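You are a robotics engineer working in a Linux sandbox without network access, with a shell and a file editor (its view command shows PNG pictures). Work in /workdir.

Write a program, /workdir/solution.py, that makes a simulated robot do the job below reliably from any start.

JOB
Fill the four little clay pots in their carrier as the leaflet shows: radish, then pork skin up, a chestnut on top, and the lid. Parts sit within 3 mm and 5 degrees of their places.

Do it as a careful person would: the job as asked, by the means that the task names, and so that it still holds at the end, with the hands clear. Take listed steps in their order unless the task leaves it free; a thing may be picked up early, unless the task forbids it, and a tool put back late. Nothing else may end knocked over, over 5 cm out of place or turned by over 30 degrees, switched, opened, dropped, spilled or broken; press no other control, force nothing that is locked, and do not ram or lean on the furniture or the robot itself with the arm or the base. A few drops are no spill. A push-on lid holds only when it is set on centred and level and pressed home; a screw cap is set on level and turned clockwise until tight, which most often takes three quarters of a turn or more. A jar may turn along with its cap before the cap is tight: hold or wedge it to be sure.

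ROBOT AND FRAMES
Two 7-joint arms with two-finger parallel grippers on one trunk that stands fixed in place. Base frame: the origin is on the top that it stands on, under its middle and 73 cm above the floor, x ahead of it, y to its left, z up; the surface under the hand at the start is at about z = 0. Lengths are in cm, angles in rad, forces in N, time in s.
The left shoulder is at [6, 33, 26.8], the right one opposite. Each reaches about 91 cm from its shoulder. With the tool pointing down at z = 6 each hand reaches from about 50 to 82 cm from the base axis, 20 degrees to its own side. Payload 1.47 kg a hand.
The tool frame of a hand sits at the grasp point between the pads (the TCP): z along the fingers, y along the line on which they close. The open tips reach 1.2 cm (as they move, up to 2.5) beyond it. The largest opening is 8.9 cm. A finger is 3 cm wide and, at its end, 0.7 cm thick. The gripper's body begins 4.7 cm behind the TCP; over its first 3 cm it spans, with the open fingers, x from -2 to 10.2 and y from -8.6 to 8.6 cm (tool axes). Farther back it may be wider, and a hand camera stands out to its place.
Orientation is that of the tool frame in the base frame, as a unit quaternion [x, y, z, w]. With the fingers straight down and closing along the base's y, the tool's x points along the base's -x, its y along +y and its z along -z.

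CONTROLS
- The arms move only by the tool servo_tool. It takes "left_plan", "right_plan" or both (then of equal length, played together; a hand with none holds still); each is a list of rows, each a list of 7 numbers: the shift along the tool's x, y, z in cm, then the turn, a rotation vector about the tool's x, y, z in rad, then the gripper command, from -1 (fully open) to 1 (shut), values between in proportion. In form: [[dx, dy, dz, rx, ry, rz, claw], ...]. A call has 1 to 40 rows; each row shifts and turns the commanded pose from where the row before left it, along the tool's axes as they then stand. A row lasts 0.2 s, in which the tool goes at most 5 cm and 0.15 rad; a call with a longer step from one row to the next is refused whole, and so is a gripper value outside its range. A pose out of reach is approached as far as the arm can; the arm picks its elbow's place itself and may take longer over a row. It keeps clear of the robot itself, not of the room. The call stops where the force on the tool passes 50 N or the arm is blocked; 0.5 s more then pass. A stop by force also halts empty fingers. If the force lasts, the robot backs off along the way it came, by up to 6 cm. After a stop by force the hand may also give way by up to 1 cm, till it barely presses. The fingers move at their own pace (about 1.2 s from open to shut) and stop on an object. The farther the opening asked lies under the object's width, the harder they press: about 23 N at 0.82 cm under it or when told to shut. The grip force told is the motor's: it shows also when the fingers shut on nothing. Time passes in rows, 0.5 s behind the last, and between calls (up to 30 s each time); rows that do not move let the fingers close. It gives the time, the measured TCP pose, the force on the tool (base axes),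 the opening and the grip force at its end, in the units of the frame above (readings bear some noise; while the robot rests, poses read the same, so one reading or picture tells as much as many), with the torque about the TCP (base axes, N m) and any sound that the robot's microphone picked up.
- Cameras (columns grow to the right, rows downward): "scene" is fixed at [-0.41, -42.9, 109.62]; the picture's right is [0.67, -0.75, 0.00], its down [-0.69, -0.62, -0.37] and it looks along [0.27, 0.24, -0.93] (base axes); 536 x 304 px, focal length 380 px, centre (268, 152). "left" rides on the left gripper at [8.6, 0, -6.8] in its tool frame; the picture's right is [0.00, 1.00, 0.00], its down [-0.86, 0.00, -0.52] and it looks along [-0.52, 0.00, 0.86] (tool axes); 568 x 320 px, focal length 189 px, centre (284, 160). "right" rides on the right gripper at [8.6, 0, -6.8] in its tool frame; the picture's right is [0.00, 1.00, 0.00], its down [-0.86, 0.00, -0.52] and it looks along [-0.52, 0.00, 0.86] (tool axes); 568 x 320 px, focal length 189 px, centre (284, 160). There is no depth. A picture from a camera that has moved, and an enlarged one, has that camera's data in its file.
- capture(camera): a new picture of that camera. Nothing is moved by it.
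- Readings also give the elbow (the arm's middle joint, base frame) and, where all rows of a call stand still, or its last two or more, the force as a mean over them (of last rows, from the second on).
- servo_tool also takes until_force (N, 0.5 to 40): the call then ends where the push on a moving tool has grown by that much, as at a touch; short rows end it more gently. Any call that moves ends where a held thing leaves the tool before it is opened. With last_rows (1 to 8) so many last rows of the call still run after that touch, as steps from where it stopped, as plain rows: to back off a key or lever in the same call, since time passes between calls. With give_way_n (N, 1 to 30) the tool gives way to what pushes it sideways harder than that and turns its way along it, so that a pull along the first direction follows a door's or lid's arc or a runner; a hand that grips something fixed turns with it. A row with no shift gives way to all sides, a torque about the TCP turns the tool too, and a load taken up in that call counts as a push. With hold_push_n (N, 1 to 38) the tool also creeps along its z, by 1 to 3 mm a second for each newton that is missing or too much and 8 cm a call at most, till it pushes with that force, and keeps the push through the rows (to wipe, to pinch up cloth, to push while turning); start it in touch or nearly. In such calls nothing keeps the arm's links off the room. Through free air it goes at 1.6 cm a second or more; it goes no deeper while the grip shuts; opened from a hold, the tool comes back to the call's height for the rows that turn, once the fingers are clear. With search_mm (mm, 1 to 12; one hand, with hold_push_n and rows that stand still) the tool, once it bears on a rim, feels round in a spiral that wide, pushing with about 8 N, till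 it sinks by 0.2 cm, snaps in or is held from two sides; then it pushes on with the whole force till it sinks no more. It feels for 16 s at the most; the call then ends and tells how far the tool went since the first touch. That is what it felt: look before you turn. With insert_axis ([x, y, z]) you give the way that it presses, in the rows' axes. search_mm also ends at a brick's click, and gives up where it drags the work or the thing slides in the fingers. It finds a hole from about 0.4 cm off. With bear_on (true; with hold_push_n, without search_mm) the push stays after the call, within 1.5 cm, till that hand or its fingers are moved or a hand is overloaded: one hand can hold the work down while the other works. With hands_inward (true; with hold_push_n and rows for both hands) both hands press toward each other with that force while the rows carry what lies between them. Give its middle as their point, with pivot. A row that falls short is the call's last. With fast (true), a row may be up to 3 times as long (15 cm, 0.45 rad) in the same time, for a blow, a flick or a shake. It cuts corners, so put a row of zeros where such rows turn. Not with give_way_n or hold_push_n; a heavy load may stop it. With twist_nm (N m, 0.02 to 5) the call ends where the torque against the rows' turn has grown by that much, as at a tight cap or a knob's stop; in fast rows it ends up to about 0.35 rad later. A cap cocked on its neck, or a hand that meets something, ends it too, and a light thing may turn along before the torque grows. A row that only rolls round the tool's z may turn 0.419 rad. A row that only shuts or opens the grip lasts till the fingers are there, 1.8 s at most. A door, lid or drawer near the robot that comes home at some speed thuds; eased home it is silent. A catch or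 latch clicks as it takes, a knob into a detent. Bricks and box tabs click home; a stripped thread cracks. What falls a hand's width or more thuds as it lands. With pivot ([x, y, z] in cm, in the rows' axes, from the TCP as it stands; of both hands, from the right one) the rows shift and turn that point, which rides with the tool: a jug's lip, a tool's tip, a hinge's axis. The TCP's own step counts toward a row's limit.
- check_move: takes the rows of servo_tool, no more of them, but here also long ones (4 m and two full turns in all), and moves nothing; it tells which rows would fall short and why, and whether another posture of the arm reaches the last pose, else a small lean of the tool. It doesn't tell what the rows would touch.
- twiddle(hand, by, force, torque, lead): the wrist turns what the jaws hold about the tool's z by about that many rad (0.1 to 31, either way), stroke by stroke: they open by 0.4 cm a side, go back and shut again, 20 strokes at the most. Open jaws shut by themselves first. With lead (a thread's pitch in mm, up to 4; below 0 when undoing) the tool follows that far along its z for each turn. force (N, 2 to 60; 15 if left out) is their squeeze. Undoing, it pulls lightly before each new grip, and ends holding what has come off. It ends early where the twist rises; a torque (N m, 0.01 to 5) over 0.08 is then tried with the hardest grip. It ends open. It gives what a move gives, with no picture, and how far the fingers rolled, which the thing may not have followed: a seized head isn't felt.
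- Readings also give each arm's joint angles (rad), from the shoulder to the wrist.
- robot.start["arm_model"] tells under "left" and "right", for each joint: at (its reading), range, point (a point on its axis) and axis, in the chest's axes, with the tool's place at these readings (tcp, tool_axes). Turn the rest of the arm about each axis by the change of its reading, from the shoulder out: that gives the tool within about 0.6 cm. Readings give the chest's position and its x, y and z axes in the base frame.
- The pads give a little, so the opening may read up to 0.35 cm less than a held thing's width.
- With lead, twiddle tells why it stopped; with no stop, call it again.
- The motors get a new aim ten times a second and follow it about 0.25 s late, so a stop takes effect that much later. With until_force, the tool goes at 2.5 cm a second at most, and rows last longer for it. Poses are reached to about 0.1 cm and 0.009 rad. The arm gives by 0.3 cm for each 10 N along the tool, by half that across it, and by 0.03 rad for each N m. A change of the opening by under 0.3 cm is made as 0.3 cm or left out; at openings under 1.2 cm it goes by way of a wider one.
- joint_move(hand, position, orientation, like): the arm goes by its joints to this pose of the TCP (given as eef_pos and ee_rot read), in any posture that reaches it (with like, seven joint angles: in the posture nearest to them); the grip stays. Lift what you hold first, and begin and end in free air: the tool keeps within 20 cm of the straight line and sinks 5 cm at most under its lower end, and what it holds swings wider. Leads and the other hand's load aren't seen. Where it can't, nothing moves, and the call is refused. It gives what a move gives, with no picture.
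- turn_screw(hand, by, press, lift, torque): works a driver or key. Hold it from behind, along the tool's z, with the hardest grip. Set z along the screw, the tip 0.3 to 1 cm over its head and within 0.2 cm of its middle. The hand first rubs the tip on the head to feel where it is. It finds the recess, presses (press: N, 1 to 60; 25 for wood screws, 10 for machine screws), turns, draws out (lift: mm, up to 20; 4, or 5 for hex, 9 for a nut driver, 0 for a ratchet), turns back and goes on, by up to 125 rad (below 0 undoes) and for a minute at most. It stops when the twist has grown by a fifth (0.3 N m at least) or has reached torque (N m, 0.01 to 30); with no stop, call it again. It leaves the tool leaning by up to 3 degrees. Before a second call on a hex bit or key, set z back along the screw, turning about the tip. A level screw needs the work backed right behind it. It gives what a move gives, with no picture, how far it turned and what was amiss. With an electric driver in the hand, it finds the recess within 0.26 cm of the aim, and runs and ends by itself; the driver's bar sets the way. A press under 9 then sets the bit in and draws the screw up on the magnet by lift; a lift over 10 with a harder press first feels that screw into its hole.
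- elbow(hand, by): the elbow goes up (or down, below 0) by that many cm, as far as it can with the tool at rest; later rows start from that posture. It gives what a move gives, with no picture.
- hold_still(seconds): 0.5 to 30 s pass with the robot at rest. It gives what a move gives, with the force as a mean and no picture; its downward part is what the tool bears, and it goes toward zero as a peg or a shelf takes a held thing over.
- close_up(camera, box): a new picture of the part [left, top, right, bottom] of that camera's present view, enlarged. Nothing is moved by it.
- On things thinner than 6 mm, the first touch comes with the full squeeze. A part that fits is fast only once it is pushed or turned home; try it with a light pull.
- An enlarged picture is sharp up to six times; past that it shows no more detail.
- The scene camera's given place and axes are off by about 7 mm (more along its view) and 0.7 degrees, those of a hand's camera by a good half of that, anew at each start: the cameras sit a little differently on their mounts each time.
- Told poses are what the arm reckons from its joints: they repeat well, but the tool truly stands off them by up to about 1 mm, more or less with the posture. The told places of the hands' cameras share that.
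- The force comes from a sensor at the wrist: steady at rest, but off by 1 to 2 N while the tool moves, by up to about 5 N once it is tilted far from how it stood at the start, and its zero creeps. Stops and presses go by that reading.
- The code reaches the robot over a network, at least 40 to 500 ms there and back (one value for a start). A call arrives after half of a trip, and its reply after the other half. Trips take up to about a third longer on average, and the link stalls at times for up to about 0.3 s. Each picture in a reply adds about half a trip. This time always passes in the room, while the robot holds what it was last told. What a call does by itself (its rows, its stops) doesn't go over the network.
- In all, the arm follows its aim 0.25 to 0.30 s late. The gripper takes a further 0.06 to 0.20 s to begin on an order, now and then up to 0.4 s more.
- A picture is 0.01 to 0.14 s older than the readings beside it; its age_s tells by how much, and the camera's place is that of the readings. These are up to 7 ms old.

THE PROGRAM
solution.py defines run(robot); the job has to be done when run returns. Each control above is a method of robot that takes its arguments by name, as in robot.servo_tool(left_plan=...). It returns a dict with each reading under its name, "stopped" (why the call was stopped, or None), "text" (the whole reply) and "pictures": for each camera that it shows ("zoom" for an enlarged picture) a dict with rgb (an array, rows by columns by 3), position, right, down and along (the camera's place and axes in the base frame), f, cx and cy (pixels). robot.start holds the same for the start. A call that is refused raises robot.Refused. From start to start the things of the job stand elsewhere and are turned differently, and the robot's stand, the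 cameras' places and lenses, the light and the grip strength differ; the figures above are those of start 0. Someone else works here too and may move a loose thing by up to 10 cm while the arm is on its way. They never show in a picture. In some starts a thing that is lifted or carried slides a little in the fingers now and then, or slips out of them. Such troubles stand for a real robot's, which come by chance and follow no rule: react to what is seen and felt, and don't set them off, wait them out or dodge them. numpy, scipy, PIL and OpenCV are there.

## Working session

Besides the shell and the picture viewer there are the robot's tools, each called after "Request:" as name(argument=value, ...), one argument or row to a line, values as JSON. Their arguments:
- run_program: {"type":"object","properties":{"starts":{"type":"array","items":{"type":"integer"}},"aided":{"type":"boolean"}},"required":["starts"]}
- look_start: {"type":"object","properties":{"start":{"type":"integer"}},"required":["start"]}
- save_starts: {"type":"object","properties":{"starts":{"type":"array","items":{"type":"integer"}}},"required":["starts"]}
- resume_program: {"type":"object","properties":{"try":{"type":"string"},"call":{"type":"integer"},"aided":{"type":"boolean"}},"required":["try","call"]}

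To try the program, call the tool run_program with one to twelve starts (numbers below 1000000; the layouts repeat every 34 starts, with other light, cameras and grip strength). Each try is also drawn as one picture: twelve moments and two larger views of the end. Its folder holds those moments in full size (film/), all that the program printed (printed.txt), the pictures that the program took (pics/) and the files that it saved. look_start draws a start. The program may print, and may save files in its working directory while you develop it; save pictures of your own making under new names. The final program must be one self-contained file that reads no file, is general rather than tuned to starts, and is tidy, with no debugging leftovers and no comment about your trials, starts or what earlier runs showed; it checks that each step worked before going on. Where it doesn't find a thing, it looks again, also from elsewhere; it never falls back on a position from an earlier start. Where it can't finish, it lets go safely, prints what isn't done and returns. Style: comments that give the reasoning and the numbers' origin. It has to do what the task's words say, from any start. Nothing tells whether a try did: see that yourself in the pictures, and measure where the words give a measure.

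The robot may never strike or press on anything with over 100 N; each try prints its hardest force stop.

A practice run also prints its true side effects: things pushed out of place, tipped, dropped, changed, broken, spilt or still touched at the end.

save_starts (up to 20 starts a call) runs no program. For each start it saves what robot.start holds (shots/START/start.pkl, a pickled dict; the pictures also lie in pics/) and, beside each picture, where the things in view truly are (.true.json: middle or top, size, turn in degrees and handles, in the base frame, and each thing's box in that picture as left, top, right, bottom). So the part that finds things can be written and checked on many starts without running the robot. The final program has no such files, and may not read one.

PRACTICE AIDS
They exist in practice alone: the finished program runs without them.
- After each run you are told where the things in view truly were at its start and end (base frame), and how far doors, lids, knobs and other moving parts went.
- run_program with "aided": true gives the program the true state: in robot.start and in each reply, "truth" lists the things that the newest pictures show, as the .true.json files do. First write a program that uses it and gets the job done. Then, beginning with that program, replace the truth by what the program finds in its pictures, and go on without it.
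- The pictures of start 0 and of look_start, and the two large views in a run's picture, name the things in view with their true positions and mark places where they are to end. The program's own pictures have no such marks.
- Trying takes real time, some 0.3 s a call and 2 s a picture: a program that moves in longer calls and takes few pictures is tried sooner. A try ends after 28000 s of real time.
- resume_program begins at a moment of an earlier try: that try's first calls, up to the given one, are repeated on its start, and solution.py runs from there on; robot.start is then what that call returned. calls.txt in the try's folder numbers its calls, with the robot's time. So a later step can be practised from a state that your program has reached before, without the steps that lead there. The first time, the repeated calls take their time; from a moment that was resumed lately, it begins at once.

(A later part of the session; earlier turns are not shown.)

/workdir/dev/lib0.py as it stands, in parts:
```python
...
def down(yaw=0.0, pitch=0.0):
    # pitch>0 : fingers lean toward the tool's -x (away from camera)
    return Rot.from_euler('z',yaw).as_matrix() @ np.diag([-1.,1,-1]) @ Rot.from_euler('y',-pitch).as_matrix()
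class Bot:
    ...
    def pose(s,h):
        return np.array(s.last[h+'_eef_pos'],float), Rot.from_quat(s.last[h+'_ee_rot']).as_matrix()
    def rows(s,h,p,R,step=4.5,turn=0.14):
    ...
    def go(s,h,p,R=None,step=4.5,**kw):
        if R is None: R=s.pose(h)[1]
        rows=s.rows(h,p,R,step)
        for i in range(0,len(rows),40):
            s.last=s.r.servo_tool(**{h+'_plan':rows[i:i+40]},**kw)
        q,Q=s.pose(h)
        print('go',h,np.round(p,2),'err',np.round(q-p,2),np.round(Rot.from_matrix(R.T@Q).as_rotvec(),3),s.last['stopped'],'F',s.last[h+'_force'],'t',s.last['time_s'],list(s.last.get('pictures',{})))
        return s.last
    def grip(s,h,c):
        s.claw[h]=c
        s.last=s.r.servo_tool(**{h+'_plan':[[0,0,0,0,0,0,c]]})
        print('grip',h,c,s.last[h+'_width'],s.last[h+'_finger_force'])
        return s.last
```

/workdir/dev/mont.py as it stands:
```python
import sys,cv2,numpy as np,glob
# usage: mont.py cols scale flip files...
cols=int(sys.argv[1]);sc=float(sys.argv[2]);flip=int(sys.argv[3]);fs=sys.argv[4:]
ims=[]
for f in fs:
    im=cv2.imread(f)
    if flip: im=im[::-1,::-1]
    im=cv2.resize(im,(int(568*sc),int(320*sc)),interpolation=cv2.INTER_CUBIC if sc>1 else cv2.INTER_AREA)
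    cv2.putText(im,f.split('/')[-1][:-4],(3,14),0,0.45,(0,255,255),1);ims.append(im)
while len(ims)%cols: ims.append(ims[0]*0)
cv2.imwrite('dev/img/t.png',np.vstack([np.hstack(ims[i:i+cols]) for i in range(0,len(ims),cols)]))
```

View /workdir/dev/img/t.png

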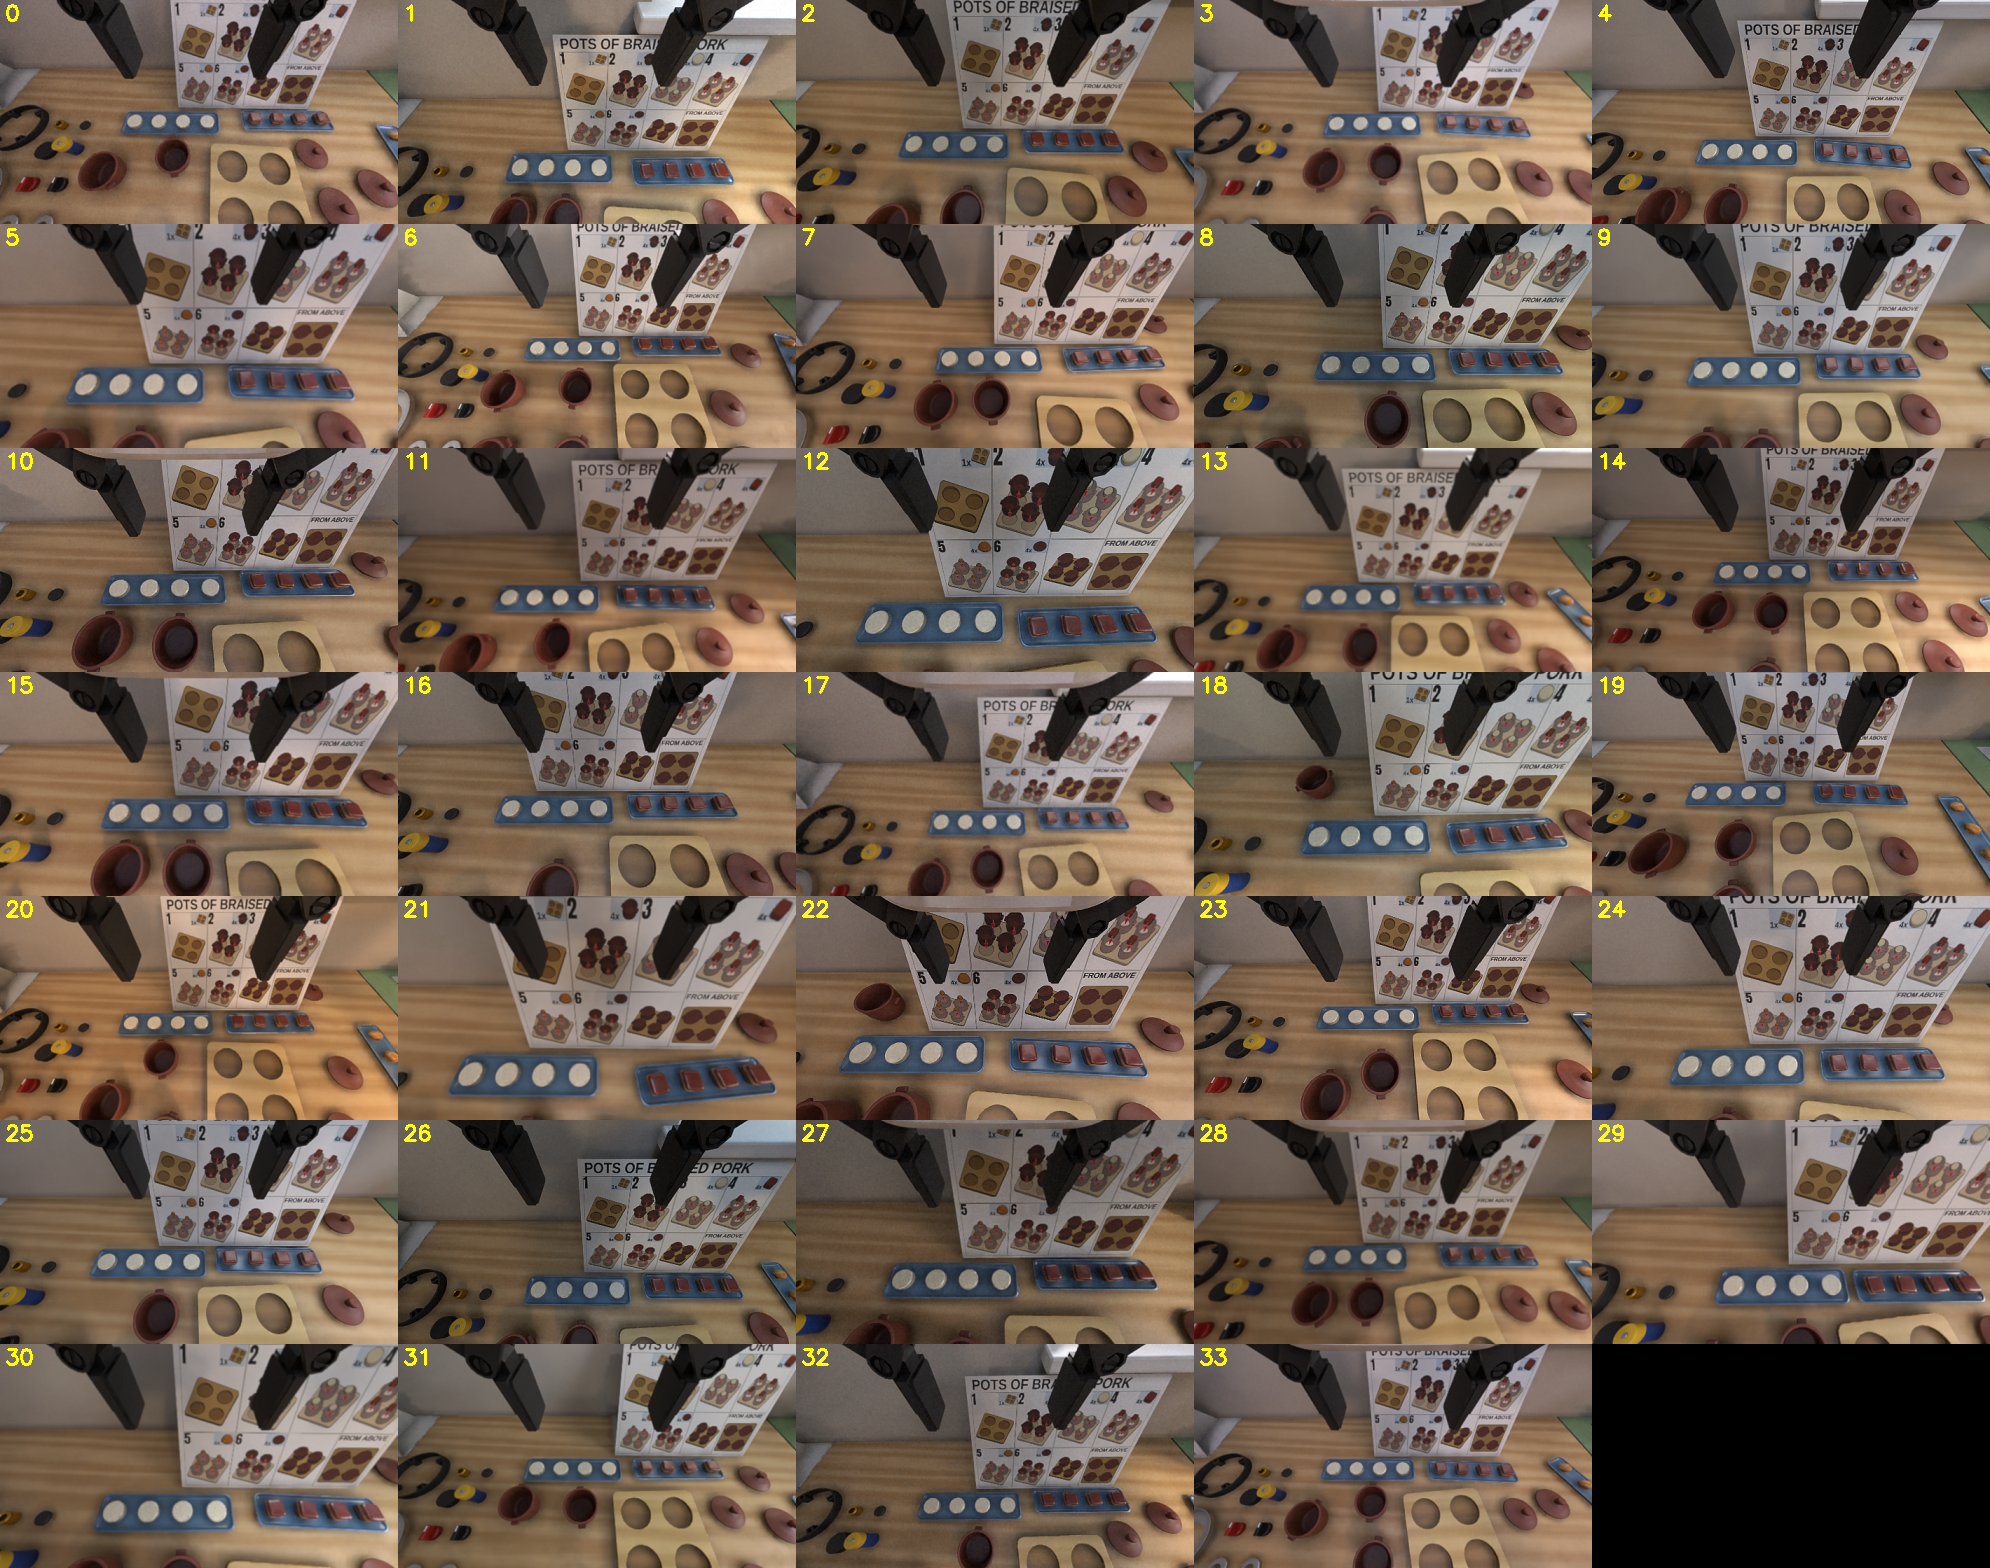

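```bash
cd /workdir; cat >> dev/lib0.py <<'E'
def zoom_at(b,cam,P,half):
    p,R=b.pose(cam)
    c=p+R@np.array([8.6,0,-6.8]); v=R.T@(np.array(P)-c)
    a=v@np.array([-0.517,0,0.856]); u=284+188.6*v[1]/a; w=160+188.6*(v@np.array([-0.856,0,-0.517]))/a
    h=188.6*half/a
    return b.r.close_up(camera=cam,box=[max(0,int(u-h*1.775)),max(0,int(w-h)),min(568,int(u+h*1.775)),min(320,int(w+h))])
def longrow(b,h,poses):
    p0,R0=b.pose(h); rows=[]
    for p,R in poses:
        p=np.array(p,float)
        rows.append([*map(float,R0.T@(p-p0)),*map(float,Rot.from_matrix(R0.T@R).as_rotvec()),b.claw[h]]); p0,R0=p,R
    return rows
E
cat dev/lib0.py > solution.py; cat >> solution.py <<'E'
def run(robot):
    b=Bot(robot); log=[]
    b.go('right',[30,-50,30],down(0))
    r=robot.check_move(right_plan=longrow(b,'right',[([16.8,-37.2,20],down(0.5)),([16.8,-37.2,4],down(0.5))])); print(r)
    r=robot.check_move(right_plan=longrow(b,'right',[([30,-37.2,20],down(0.5)),([30,-37.2,4],down(0.5))])); print(r)
    b.go('left',[38,5,24],down(0))
    b.go('right',[36,-18,24],down(np.pi/2,0.9))
    def shot(name,P,half):
        r=zoom_at(b,'right',P,half); log.append((name,b.last,r['pictures']['zoom']))
    b.grip('left',1); shot('side shut',[38,5,26],6)
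    shot('side wide',[38,5,30],12)
    b.go('left',[38,5,24],down(np.pi/2))
    for c in [1,0.3,0,-0.3,-1]:
        b.grip('left',c); shot('front %g'%c,[38,5,26],6)
    shot('front wide',[38,5,30],12)
    pickle.dump(log,open('grip.pkl','wb'))
E
```

```text
(no output)
```

Request:
run_program(
  starts=[0],
)

```text
start 0: the program ran to its end; ended at 19 s after 20 calls; force stops 0; side effects: none; picture: runs/007_start0/film.png
truly, at the start (base frame, cm): bamboo carrier middle [30.2, -19.1, 1.0], turned -93.0 degrees; little clay pot middle [18.1, 0.3, 3.1], turned -44.0 degrees; radish round middle [48.0, 13.3, 1.3], turned -90.0 degrees; braised pork square middle [49.0, -22.6, 1.8], turned -86.0 degrees; glazed chestnut middle [26.3, -60.3, 1.4], turned -95.0 degrees; little clay lid middle [27.1, -36.8, 1.9], turned -88.0 degrees; little clay pot middle [13.6, 15.4, 3.1], turned 54.0 degrees; radish round middle [48.0, 6.1, 1.3], turned -90.0 degrees; braised pork square middle [49.0, -29.2, 1.8], turned -96.0 degrees; glazed chestnut middle [32.2, -60.9, 1.4], turned -45.0 degrees; little clay lid middle [16.8, -37.2, 1.9], turned -93.0 degrees; little clay pot middle [37.3, 0.1, 3.1], turned 10.0 degrees; radish round middle [48.0, -1.1, 1.3], turned -90.0 degrees; braised pork square middle [49.0, -35.8, 1.8], turned -88.0 degrees; glazed chestnut middle [38.2, -61.3, 1.4], turned 5.0 degrees; little clay lid middle [39.1, -36.1, 1.9], turned -89.0 degrees
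truly, at the end (base frame, cm): bamboo carrier middle [30.2, -19.1, 1.0], turned -93.0 degrees; little clay pot middle [18.1, 0.3, 3.1], turned -44.0 degrees; radish round middle [48.0, 13.3, 1.3], turned -90.0 degrees; braised pork square middle [49.0, -22.6, 1.8], turned -86.0 degrees; glazed chestnut middle [26.3, -60.3, 1.4], turned -95.0 degrees; little clay lid middle [27.1, -36.8, 1.9], turned -88.0 degrees; little clay pot middle [13.6, 15.4, 3.1], turned 54.0 degrees; radish round middle [48.0, 6.1, 1.3], turned -90.0 degrees; braised pork square middle [49.0, -29.2, 1.8], turned -96.0 degrees; glazed chestnut middle [32.2, -60.9, 1.4], turned -45.0 degrees; little clay lid middle [16.8, -37.2, 1.9], turned -93.0 degrees; little clay pot middle [37.3, 0.1, 3.1], turned 10.0 degrees; radish round middle [48.0, -1.1, 1.3], turned -90.0 degrees; braised pork square middle [49.0, -35.8, 1.8], turned -88.0 degrees; glazed chestnut middle [38.2, -61.3, 1.4], turned 5.0 degrees; little clay lid middle [39.1, -36.1, 1.9], turned -89.0 degrees
go right [ 30 -50  30] err [-0.04  0.01  0.  ] [0.002 0.002 0.   ] None F [0.0, -0.1, 0.2] t 2.4 []
{'stopped': None, 'text': "right hand would fall short: row 1, 2 (row 1: the arm would meet the robot's body; short by 1.1 cm and 0.017 rad; no clear posture reaches the last pose from here)", 'right hand would fall short': "row 1, 2 (row 1: the arm would meet the robot's body; short by 1.1 cm and 0.017 rad; no clear posture reaches the last pose from here)", 'pictures': {}}
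{'stopped': None, 'text': 'every row is in reach', 'every row is in reach': '', 'pictures': {}}
go left [38  5 24] err [0.02 0.05 0.01] [0.002 0.    0.   ] None F [0.2, 0.3, 0.3] t 3.9 []
go right [ 36 -18  24] err [-0.02 -0.07  0.06] [-0.001 -0.003 -0.004] None F [0.3, -0.4, 0.0] t 7.3 []
grip left 1 0.0 18.9
go left [38  5 24] err [ 0.03 -0.04 -0.04] [-0.003  0.    -0.001] None F [0.1, 0.2, 0.0] t 12.6 []
grip left 1 0.0 18.6
grip left 0.3 3.07 0.0
grip left 0 4.42 0.0
grip left -0.3 5.79 0.0
grip left -1 8.9 0.0
```

```bash
cd /workdir; ls . runs/007_start0; cat > dev/g.py <<'E'
import pickle,numpy as np,cv2,glob
from scipy.spatial.transform import Rotation as Rot
log=pickle.load(open(glob.glob('runs/007_start0/**/grip.pkl',recursive=True)[0],'rb'))
out=[]
for name,last,pic in log:
    p=np.array(last['left_eef_pos']);R=Rot.from_quat(last['left_ee_rot']).as_matrix()
    side=name.startswith('side'); wide='wide' in name
    H=12 if wide else 6; S=240/H*1.0
    n=480
    a,z=np.meshgrid((np.arange(n)-n/2)/S,(np.arange(n)-n/2)/S-(6 if wide else 2))
    loc=np.stack([a,0*a-(0.5 if not wide else 0),z],-1) if side else np.stack([0*a+1.2,a,z],-1)
    P=p+loc@R.T-pic['position']
    d=P@pic['along'];u=pic['cx']+pic['f']*(P@pic['right'])/d;v=pic['cy']+pic['f']*(P@pic['down'])/d
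    im=cv2.remap(pic['rgb'][:,:,::-1].copy(),(u-.5).astype('f4'),(v-.5).astype('f4'),cv2.INTER_CUBIC)
    im=(255*(im/255.)**0.6).astype('u1')
    for k in range(-20,20):
        x=int(n/2+k*S);y=int(n/2+(k+(6 if wide else 2))*S)
        c=(0,0,255) if k==0 else (0,255,0)
        for j in range(0,n,4):
            if 0<=x<n: im[j,x]=c
            if 0<=y<n: im[y,j]=c
    cv2.putText(im,name+' %.2f'%last['left_width'],(3,14),0,0.5,(255,0,0),1)
    out.append(im)
cv2.imwrite('dev/img/t.png',np.vstack([np.hstack(out[:4]),np.hstack(out[4:])]))
E
python3 dev/g.py
```

```text
.:
dev
pics
runs
shots
solution.py
start0

runs/007_start0:
calls.txt
film
film.png
grip.pkl
pics
printed.txt
solution.py
```

View /workdir/dev/img/t.png

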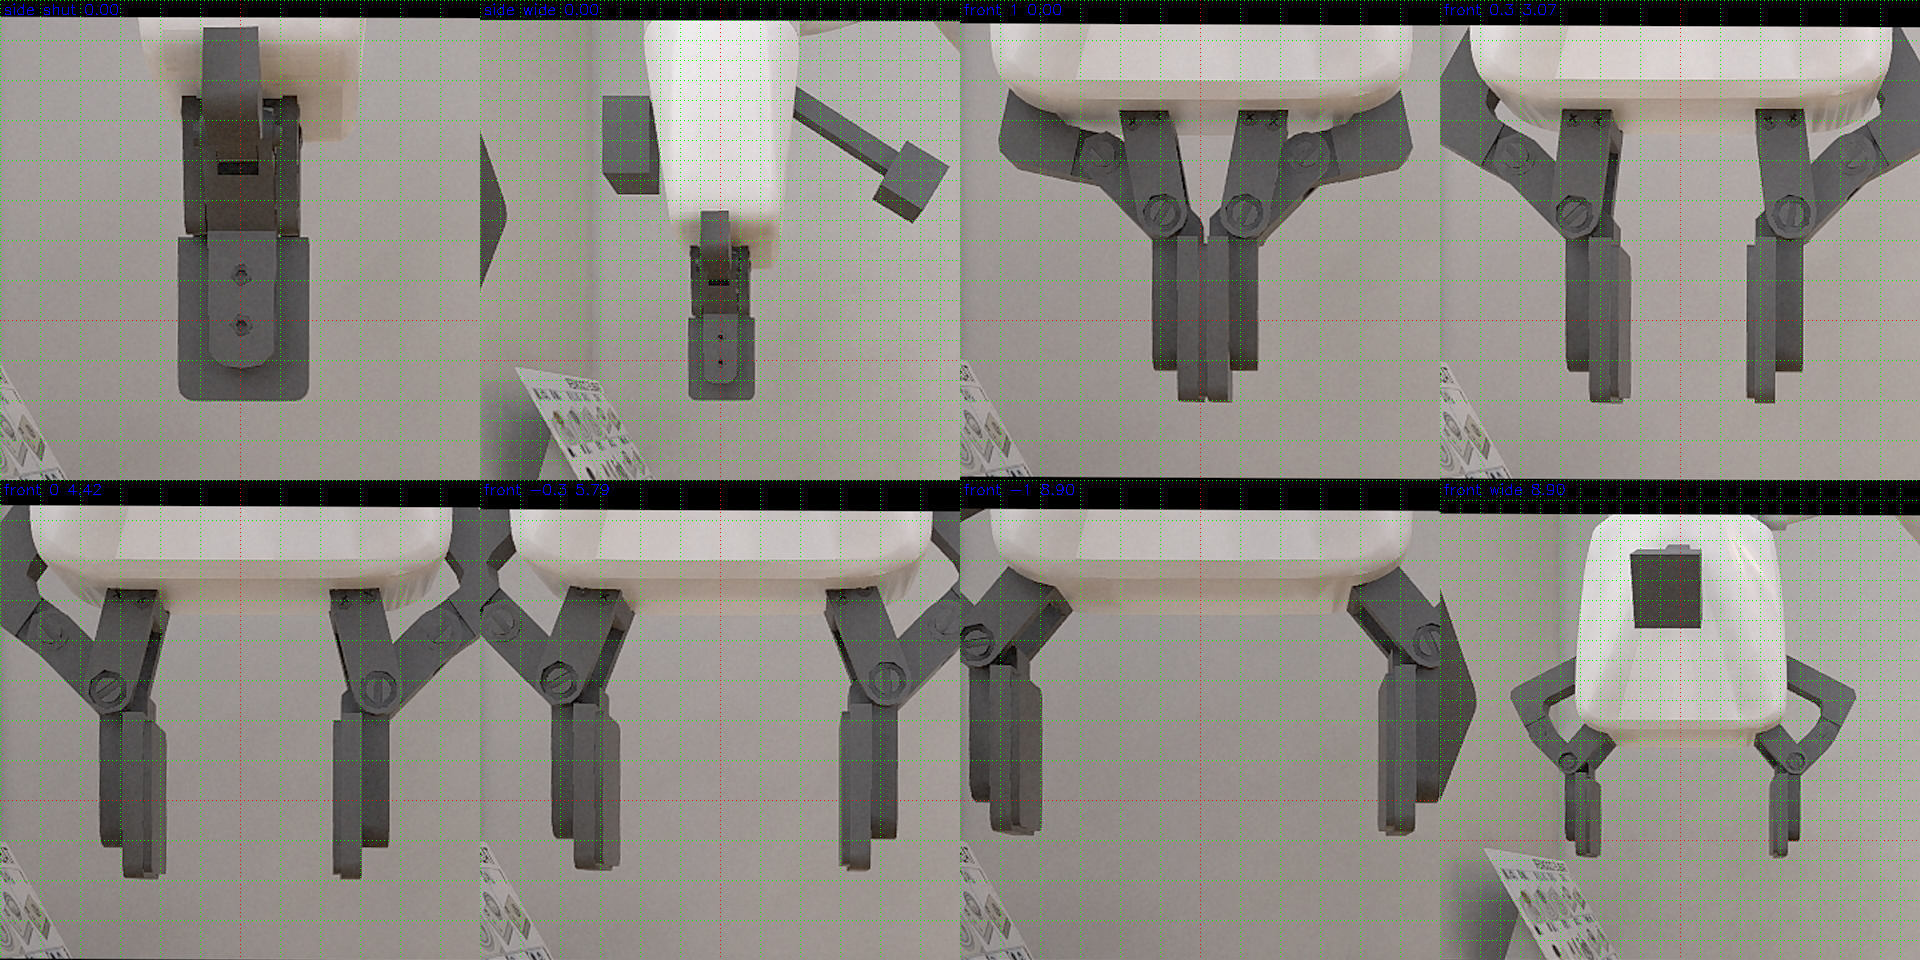

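```bash
cd /workdir; python3 - <<'E'
s=open('dev/lib0.py').read()
s+='''
def camview(C,yaw,pitch):
    R=down(yaw,pitch); return np.array(C,float)-R@np.array([8.6,0,-6.8]),R
def yawto(b,h,p,yaw0,yaw1,pitch=0):
    n=max(1,int(np.ceil(abs(yaw1-yaw0)/2.5)));p0=b.pose(h)[0]
    for i in range(1,n+1): b.go(h,p0+(np.array(p)-p0)*i/n,down(yaw0+(yaw1-yaw0)*i/n,pitch*i/n))
'''
open('dev/lib0.py','w').write(s)
E
cat dev/lib0.py > solution.py; cat >> solution.py <<'E'
def run(robot):
    b=Bot(robot); log=[]; pi=np.pi
    def shot(h,name,P=None,half=None):
        r=robot.capture(camera=h) if P is None else zoom_at(b,h,P,half)
        log.append((h,name,list(r['pictures'].values())[0],r.get('truth')))
    b.go('right',[20,-65,30],down(0))
    h='left'
    b.go(h,*camview([30,0,45],0,-0.4)); shot(h,'wide')
    b.go(h,*camview([20,-19,30],0,0)); shot(h,'wide'); shot(h,'carrier',[30,-19,2],13)
    b.go(h,*camview([30,-25,30],pi/2,-0.2)); shot(h,'wide');shot(h,'carrier',[30,-19,2],13)
    b.go(h,*camview([36,-12,30],pi,-0.1)); shot(h,'wide');shot(h,'carrier',[30,-19,2],13)
    pot=[37.3,0.1,3.1]
    b.go(h,*camview([37.3,0.1,24],pi/2,0)); shot(h,'wide'); shot(h,'pot',pot,6)
    b.go(h,*camview([37.3,-9,20],pi/2,0)); shot(h,'pot',pot,6)
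    b.go(h,*camview([37.3,-18,15],pi/2,0.4)); shot(h,'pot',pot,6); shot(h,'radish',[48,-1.1,1.3],4)
    b.go(h,*camview([30,-24,10],pi/2-0.3,0.8)); shot(h,'pot',pot,6); shot(h,'radish',[48,-8.3,1.3],4); shot(h,'wide')
    b.go(h,*camview([30,-15,25],0,0))
    b.go(h,*camview([40,-1,16],0,0)); shot(h,'radish',[48,-1.1,1.3],4)
    b.go(h,*camview([47,-2,18],pi/2,0)); shot(h,'radish',[48,-1.1,1.3],4); shot(h,'wide')
    b.go(h,[30,30,30],down(pi/2))
    h='right'
    b.go(h,*camview([25,-55,45],0.3,-0.4)); shot(h,'wide')
    b.go(h,*camview([30,-30,30],pi/2,0)); shot(h,'wide'); shot(h,'carrier',[30,-19,2],13)
    b.go(h,*camview([38,-19,30],pi,-0.1)); shot(h,'wide'); shot(h,'carrier',[30,-19,2],13)
    b.go(h,*camview([30,-12,30],1.5*pi,-0.1)); shot(h,'wide'); shot(h,'carrier',[30,-19,2],13)
    lid=[39.1,-36.1,1.5];pork=[49,-29.2,1.8]
    b.go(h,*camview([39.1,-35,22],1.5*pi,0)); shot(h,'wide'); shot(h,'lid',lid,5.5)
    b.go(h,*camview([39.1,-26,17],1.5*pi,0)); shot(h,'lid',lid,5.5); shot(h,'pork',pork,3.5)
    b.go(h,*camview([47,-28,18],1.5*pi,0)); shot(h,'pork',pork,3.5); shot(h,'wide')
    b.go(h,*camview([47,-19,15],1.5*pi,0)); shot(h,'pork',pork,3.5)
    b.go(h,*camview([35,-19,18],1.5*pi,0))
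    b.go(h,*camview([33,-19,7.5],1.5*pi,0.8)); shot(h,'lid',lid,5.5); shot(h,'pork',[49,-35.8,1.8],3.5); shot(h,'wide')
    b.go(h,*camview([35,-19,22],1.5*pi,0))
    pickle.dump(log,open('views.pkl','wb'))
E
```

```text
(no output)
```

Request:
run_program(
  starts=[0],
  aided=true,
)

```text
start 0: the program ran to its end; ended at 53 s after 59 calls; force stops 0; side effects: none; picture: runs/008_start0/film.png
truly, at the start (base frame, cm): bamboo carrier middle [30.2, -19.1, 1.0], turned -93.0 degrees; little clay pot middle [18.1, 0.3, 3.1], turned -44.0 degrees; radish round middle [48.0, 13.3, 1.3], turned -90.0 degrees; braised pork square middle [49.0, -22.6, 1.8], turned -86.0 degrees; glazed chestnut middle [26.3, -60.3, 1.4], turned -95.0 degrees; little clay lid middle [27.1, -36.8, 1.9], turned -88.0 degrees; little clay pot middle [13.6, 15.4, 3.1], turned 54.0 degrees; radish round middle [48.0, 6.1, 1.3], turned -90.0 degrees; braised pork square middle [49.0, -29.2, 1.8], turned -96.0 degrees; glazed chestnut middle [32.2, -60.9, 1.4], turned -45.0 degrees; little clay lid middle [16.8, -37.2, 1.9], turned -93.0 degrees; little clay pot middle [37.3, 0.1, 3.1], turned 10.0 degrees; radish round middle [48.0, -1.1, 1.3], turned -90.0 degrees; braised pork square middle [49.0, -35.8, 1.8], turned -88.0 degrees; glazed chestnut middle [38.2, -61.3, 1.4], turned 5.0 degrees; little clay lid middle [39.1, -36.1, 1.9], turned -89.0 degrees
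truly, at the end (base frame, cm): bamboo carrier middle [30.2, -19.1, 1.0], turned -93.0 degrees; little clay pot middle [18.1, 0.3, 3.1], turned -44.0 degrees; radish round middle [48.0, 13.3, 1.3], turned -90.0 degrees; braised pork square middle [49.0, -22.6, 1.8], turned -86.0 degrees; glazed chestnut middle [26.3, -60.3, 1.4], turned -95.0 degrees; little clay lid middle [27.1, -36.8, 1.9], turned -88.0 degrees; little clay pot middle [13.6, 15.4, 3.1], turned 54.0 degrees; radish round middle [48.0, 6.1, 1.3], turned -90.0 degrees; braised pork square middle [49.0, -29.2, 1.8], turned -96.0 degrees; glazed chestnut middle [32.2, -60.9, 1.4], turned -45.0 degrees; little clay lid middle [16.8, -37.2, 1.9], turned -93.0 degrees; little clay pot middle [37.3, 0.1, 3.1], turned 10.0 degrees; radish round middle [48.0, -1.1, 1.3], turned -90.0 degrees; braised pork square middle [49.0, -35.8, 1.8], turned -88.0 degrees; glazed chestnut middle [38.2, -61.3, 1.4], turned 5.0 degrees; little clay lid middle [39.1, -36.1, 1.9], turned -89.0 degrees
0, 0.0, 0.1] t 1.6 []
go left [35.27  0.   35.39] err [-0.02 -0.03 -0.05] [ 0.004 -0.006  0.001] None F [0.5, 0.1, -0.3] t 2.8 []
go left [ 28.6 -19.   23.2] err [-0.06  0.12 -0.05] [-0.008  0.006 -0.004] None F [0.1, 0.3, -0.4] t 4.8 []
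go left [ 30.   -17.92  21.63] err [-0.06 -0.07  0.09] [0.001 0.003 0.004] None F [0.3, 0.1, 0.0] t 8.0 []
go left [ 28.12 -12.    22.38] err [ 0.03 -0.    0.02] [-0.002  0.     0.002] None F [0.2, -0.1, 0.0] t 11.4 []
go left [37.3  8.7 17.2] err [-0.03  0.07 -0.05] [-0.004  0.001 -0.003] None F [0.1, -0.1, 0.4] t 14.6 []
go left [37.3 -0.4 13.2] err [ 0.01 -0.08 -0.06] [ 0.006 -0.003 -0.001] None F [0.3, 0.2, 0.2] t 16.2 []
go left [37.3  -7.43 12.09] err [0.03 0.04 0.04] [0.001 0.001 0.003] None F [0.0, 0.4, 0.3] t 17.7 []
go left [ 33.21 -13.62  11.43] err [0.09 0.03 0.09] [-0.002  0.004  0.001] None F [0.1, 0.2, 0.0] t 19.4 []
go left [ 38.6 -15.   18.2] err [-0.18 -0.07 -0.07] [-0.006  0.     0.004] None F [0.3, -0.3, 0.3] t 22.5 []
go left [48.6 -1.   9.2] err [-0.04 -0.06 -0.02] [0.004 0.    0.   ] None F [0.3, -0.4, 0.0] t 24.2 []
go left [47.   6.6 11.2] err [0.02 0.09 0.01] [ 0.001 -0.001 -0.003] None F [0.3, 0.1, 0.3] t 27.3 []
go left [30 30 30] err [-0.03  0.   -0.08] [ 0.006  0.003 -0.006] None F [0.4, 0.2, 0.1] t 29.8 []
go right [ 30.04 -53.44  35.39] err [0.05 0.01 0.07] [-0.001 -0.001  0.001] None F [0.5, -0.3, -0.1] t 31.3 []
go right [ 30.  -21.4  23.2] err [-0.14  0.04 -0.11] [-0.001  0.004 -0.003] None F [0.2, 0.3, 0.0] t 34.0 []
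go right [ 30.12 -19.    22.38] err [ 0.07 -0.05 -0.06] [ 0.     0.    -0.002] None F [0.2, -0.1, -0.1] t 37.3 []
go right [ 30.   -19.88  22.38] err [0.03 0.02 0.05] [-0.002  0.003  0.006] None F [0.0, -0.1, -0.1] t 40.5 []
go right [ 39.1 -43.6  15.2] err [-0.06 -0.08 -0.08] [ 0.003 -0.    -0.001] None F [0.2, -0.1, 0.0] t 42.7 []
go right [ 39.1 -34.6  10.2] err [0.08 0.06 0.05] [ 0.  0. -0.] None F [0.2, 0.0, 0.0] t 44.2 []
go right [ 47.  -36.6  11.2] err [-0.01  0.01 -0.01] [ 0.001  0.004 -0.   ] None F [0.0, -0.1, 0.2] t 45.4 []
go right [ 47.  -27.6   8.2] err [ 0.01  0.01 -0.05] [-0.003 -0.003 -0.003] None F [0.2, -0.3, -0.1] t 47.0 []
go right [ 35.  -27.6  11.2] err [-0.01 -0.01 -0.01] [-0.004 -0.001  0.006] None F [0.3, -0.4, -0.1] t 48.4 []
go right [ 33.   -29.87   8.93] err [ 0.02  0.07 -0.02] [ 0.002  0.001 -0.002] None F [-0.1, -0.1, -0.2] t 50.2 []
go right [ 35.  -27.6  15.2] err [ 0.03 -0.05  0.07] [ 0.     0.003 -0.   ] None F [0.0, -0.1, 0.0] t 52.6 []
```

```bash
cd /workdir; python3 dev/mont.py 5 0.68 1 $(ls runs/008_start0/pics/*.png | tail -n +4)
```

```text
(no output)
```

View /workdir/dev/img/t.png

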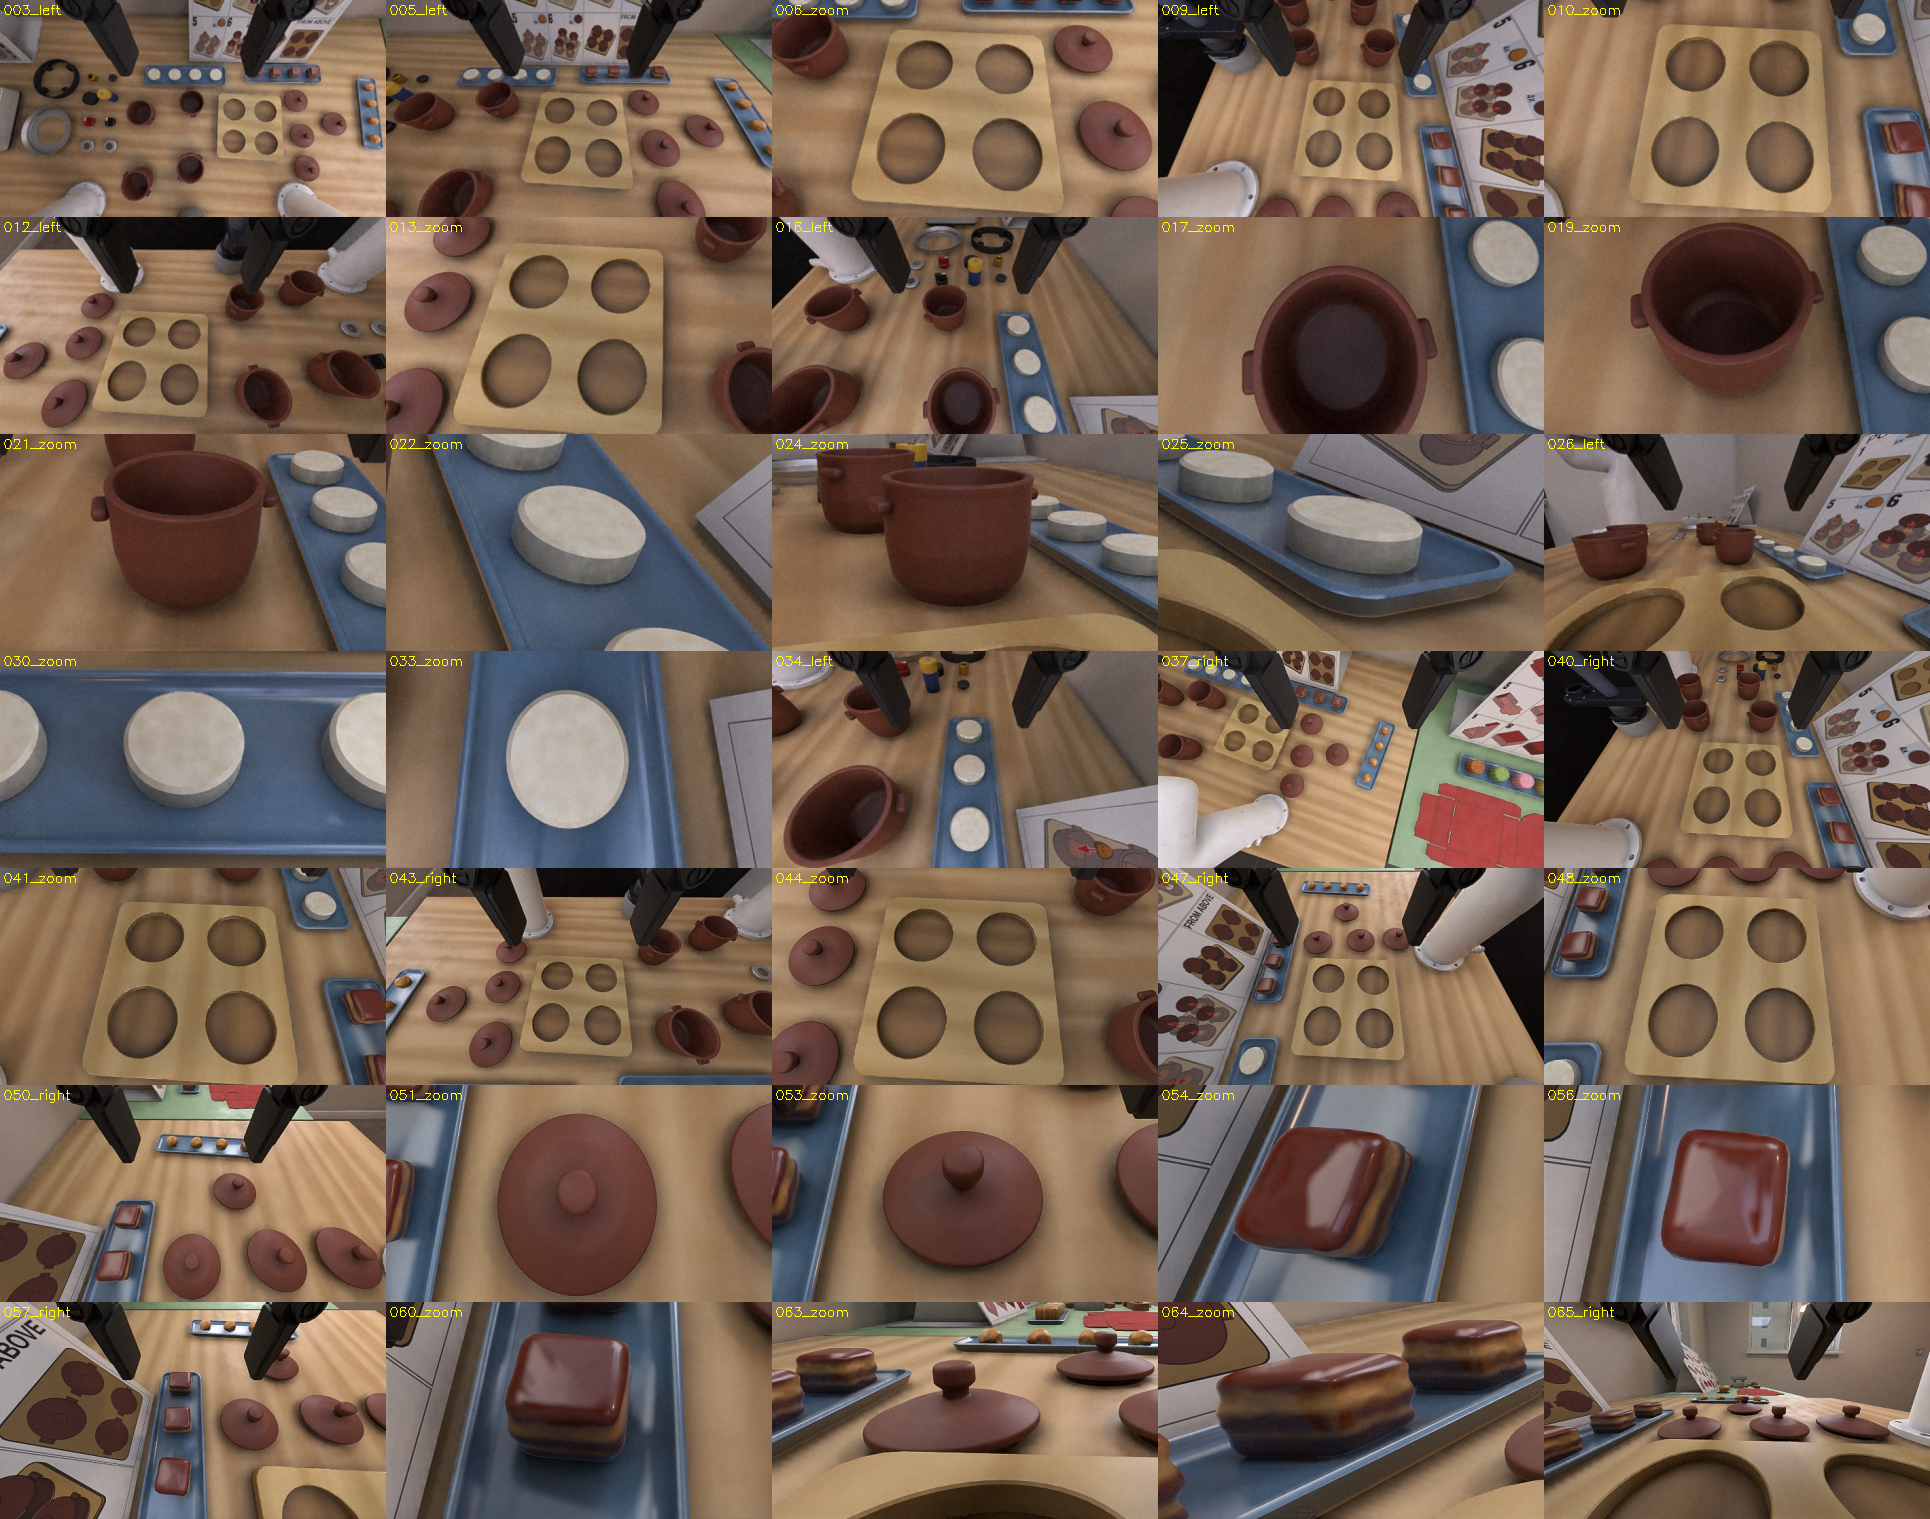

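```bash
cd /workdir; cat > dev/feat.py <<'E'
import pickle,numpy as np,cv2
ims=[]
log=pickle.load(open('runs/008_start0/views.pkl','rb'))
pics=[log[0][2]['rgb']]+[pickle.load(open(f'shots/{s}/start.pkl','rb'))['pictures']['left']['rgb'] for s in (20,26,6)]
for rgb in pics:
    l=np.log(cv2.GaussianBlur(rgb.astype('f4'),(0,0),0.8)+6)
    red=l[...,0]+l[...,2]-2*l[...,1]; blue=l[...,2]-l[...,0]
    cm=lambda a,lo,hi: cv2.applyColorMap(np.clip((a-lo)/(hi-lo)*255,0,255).astype('u1'),cv2.COLORMAP_TURBO)
    ims.append(np.hstack([rgb[...,::-1],cm(red,-0.5,0.7),cm(blue,-1.3,0.7)]))
cv2.imwrite('dev/img/t.png',np.vstack(ims))
E
python3 dev/feat.py
```

```text
(no output)
```

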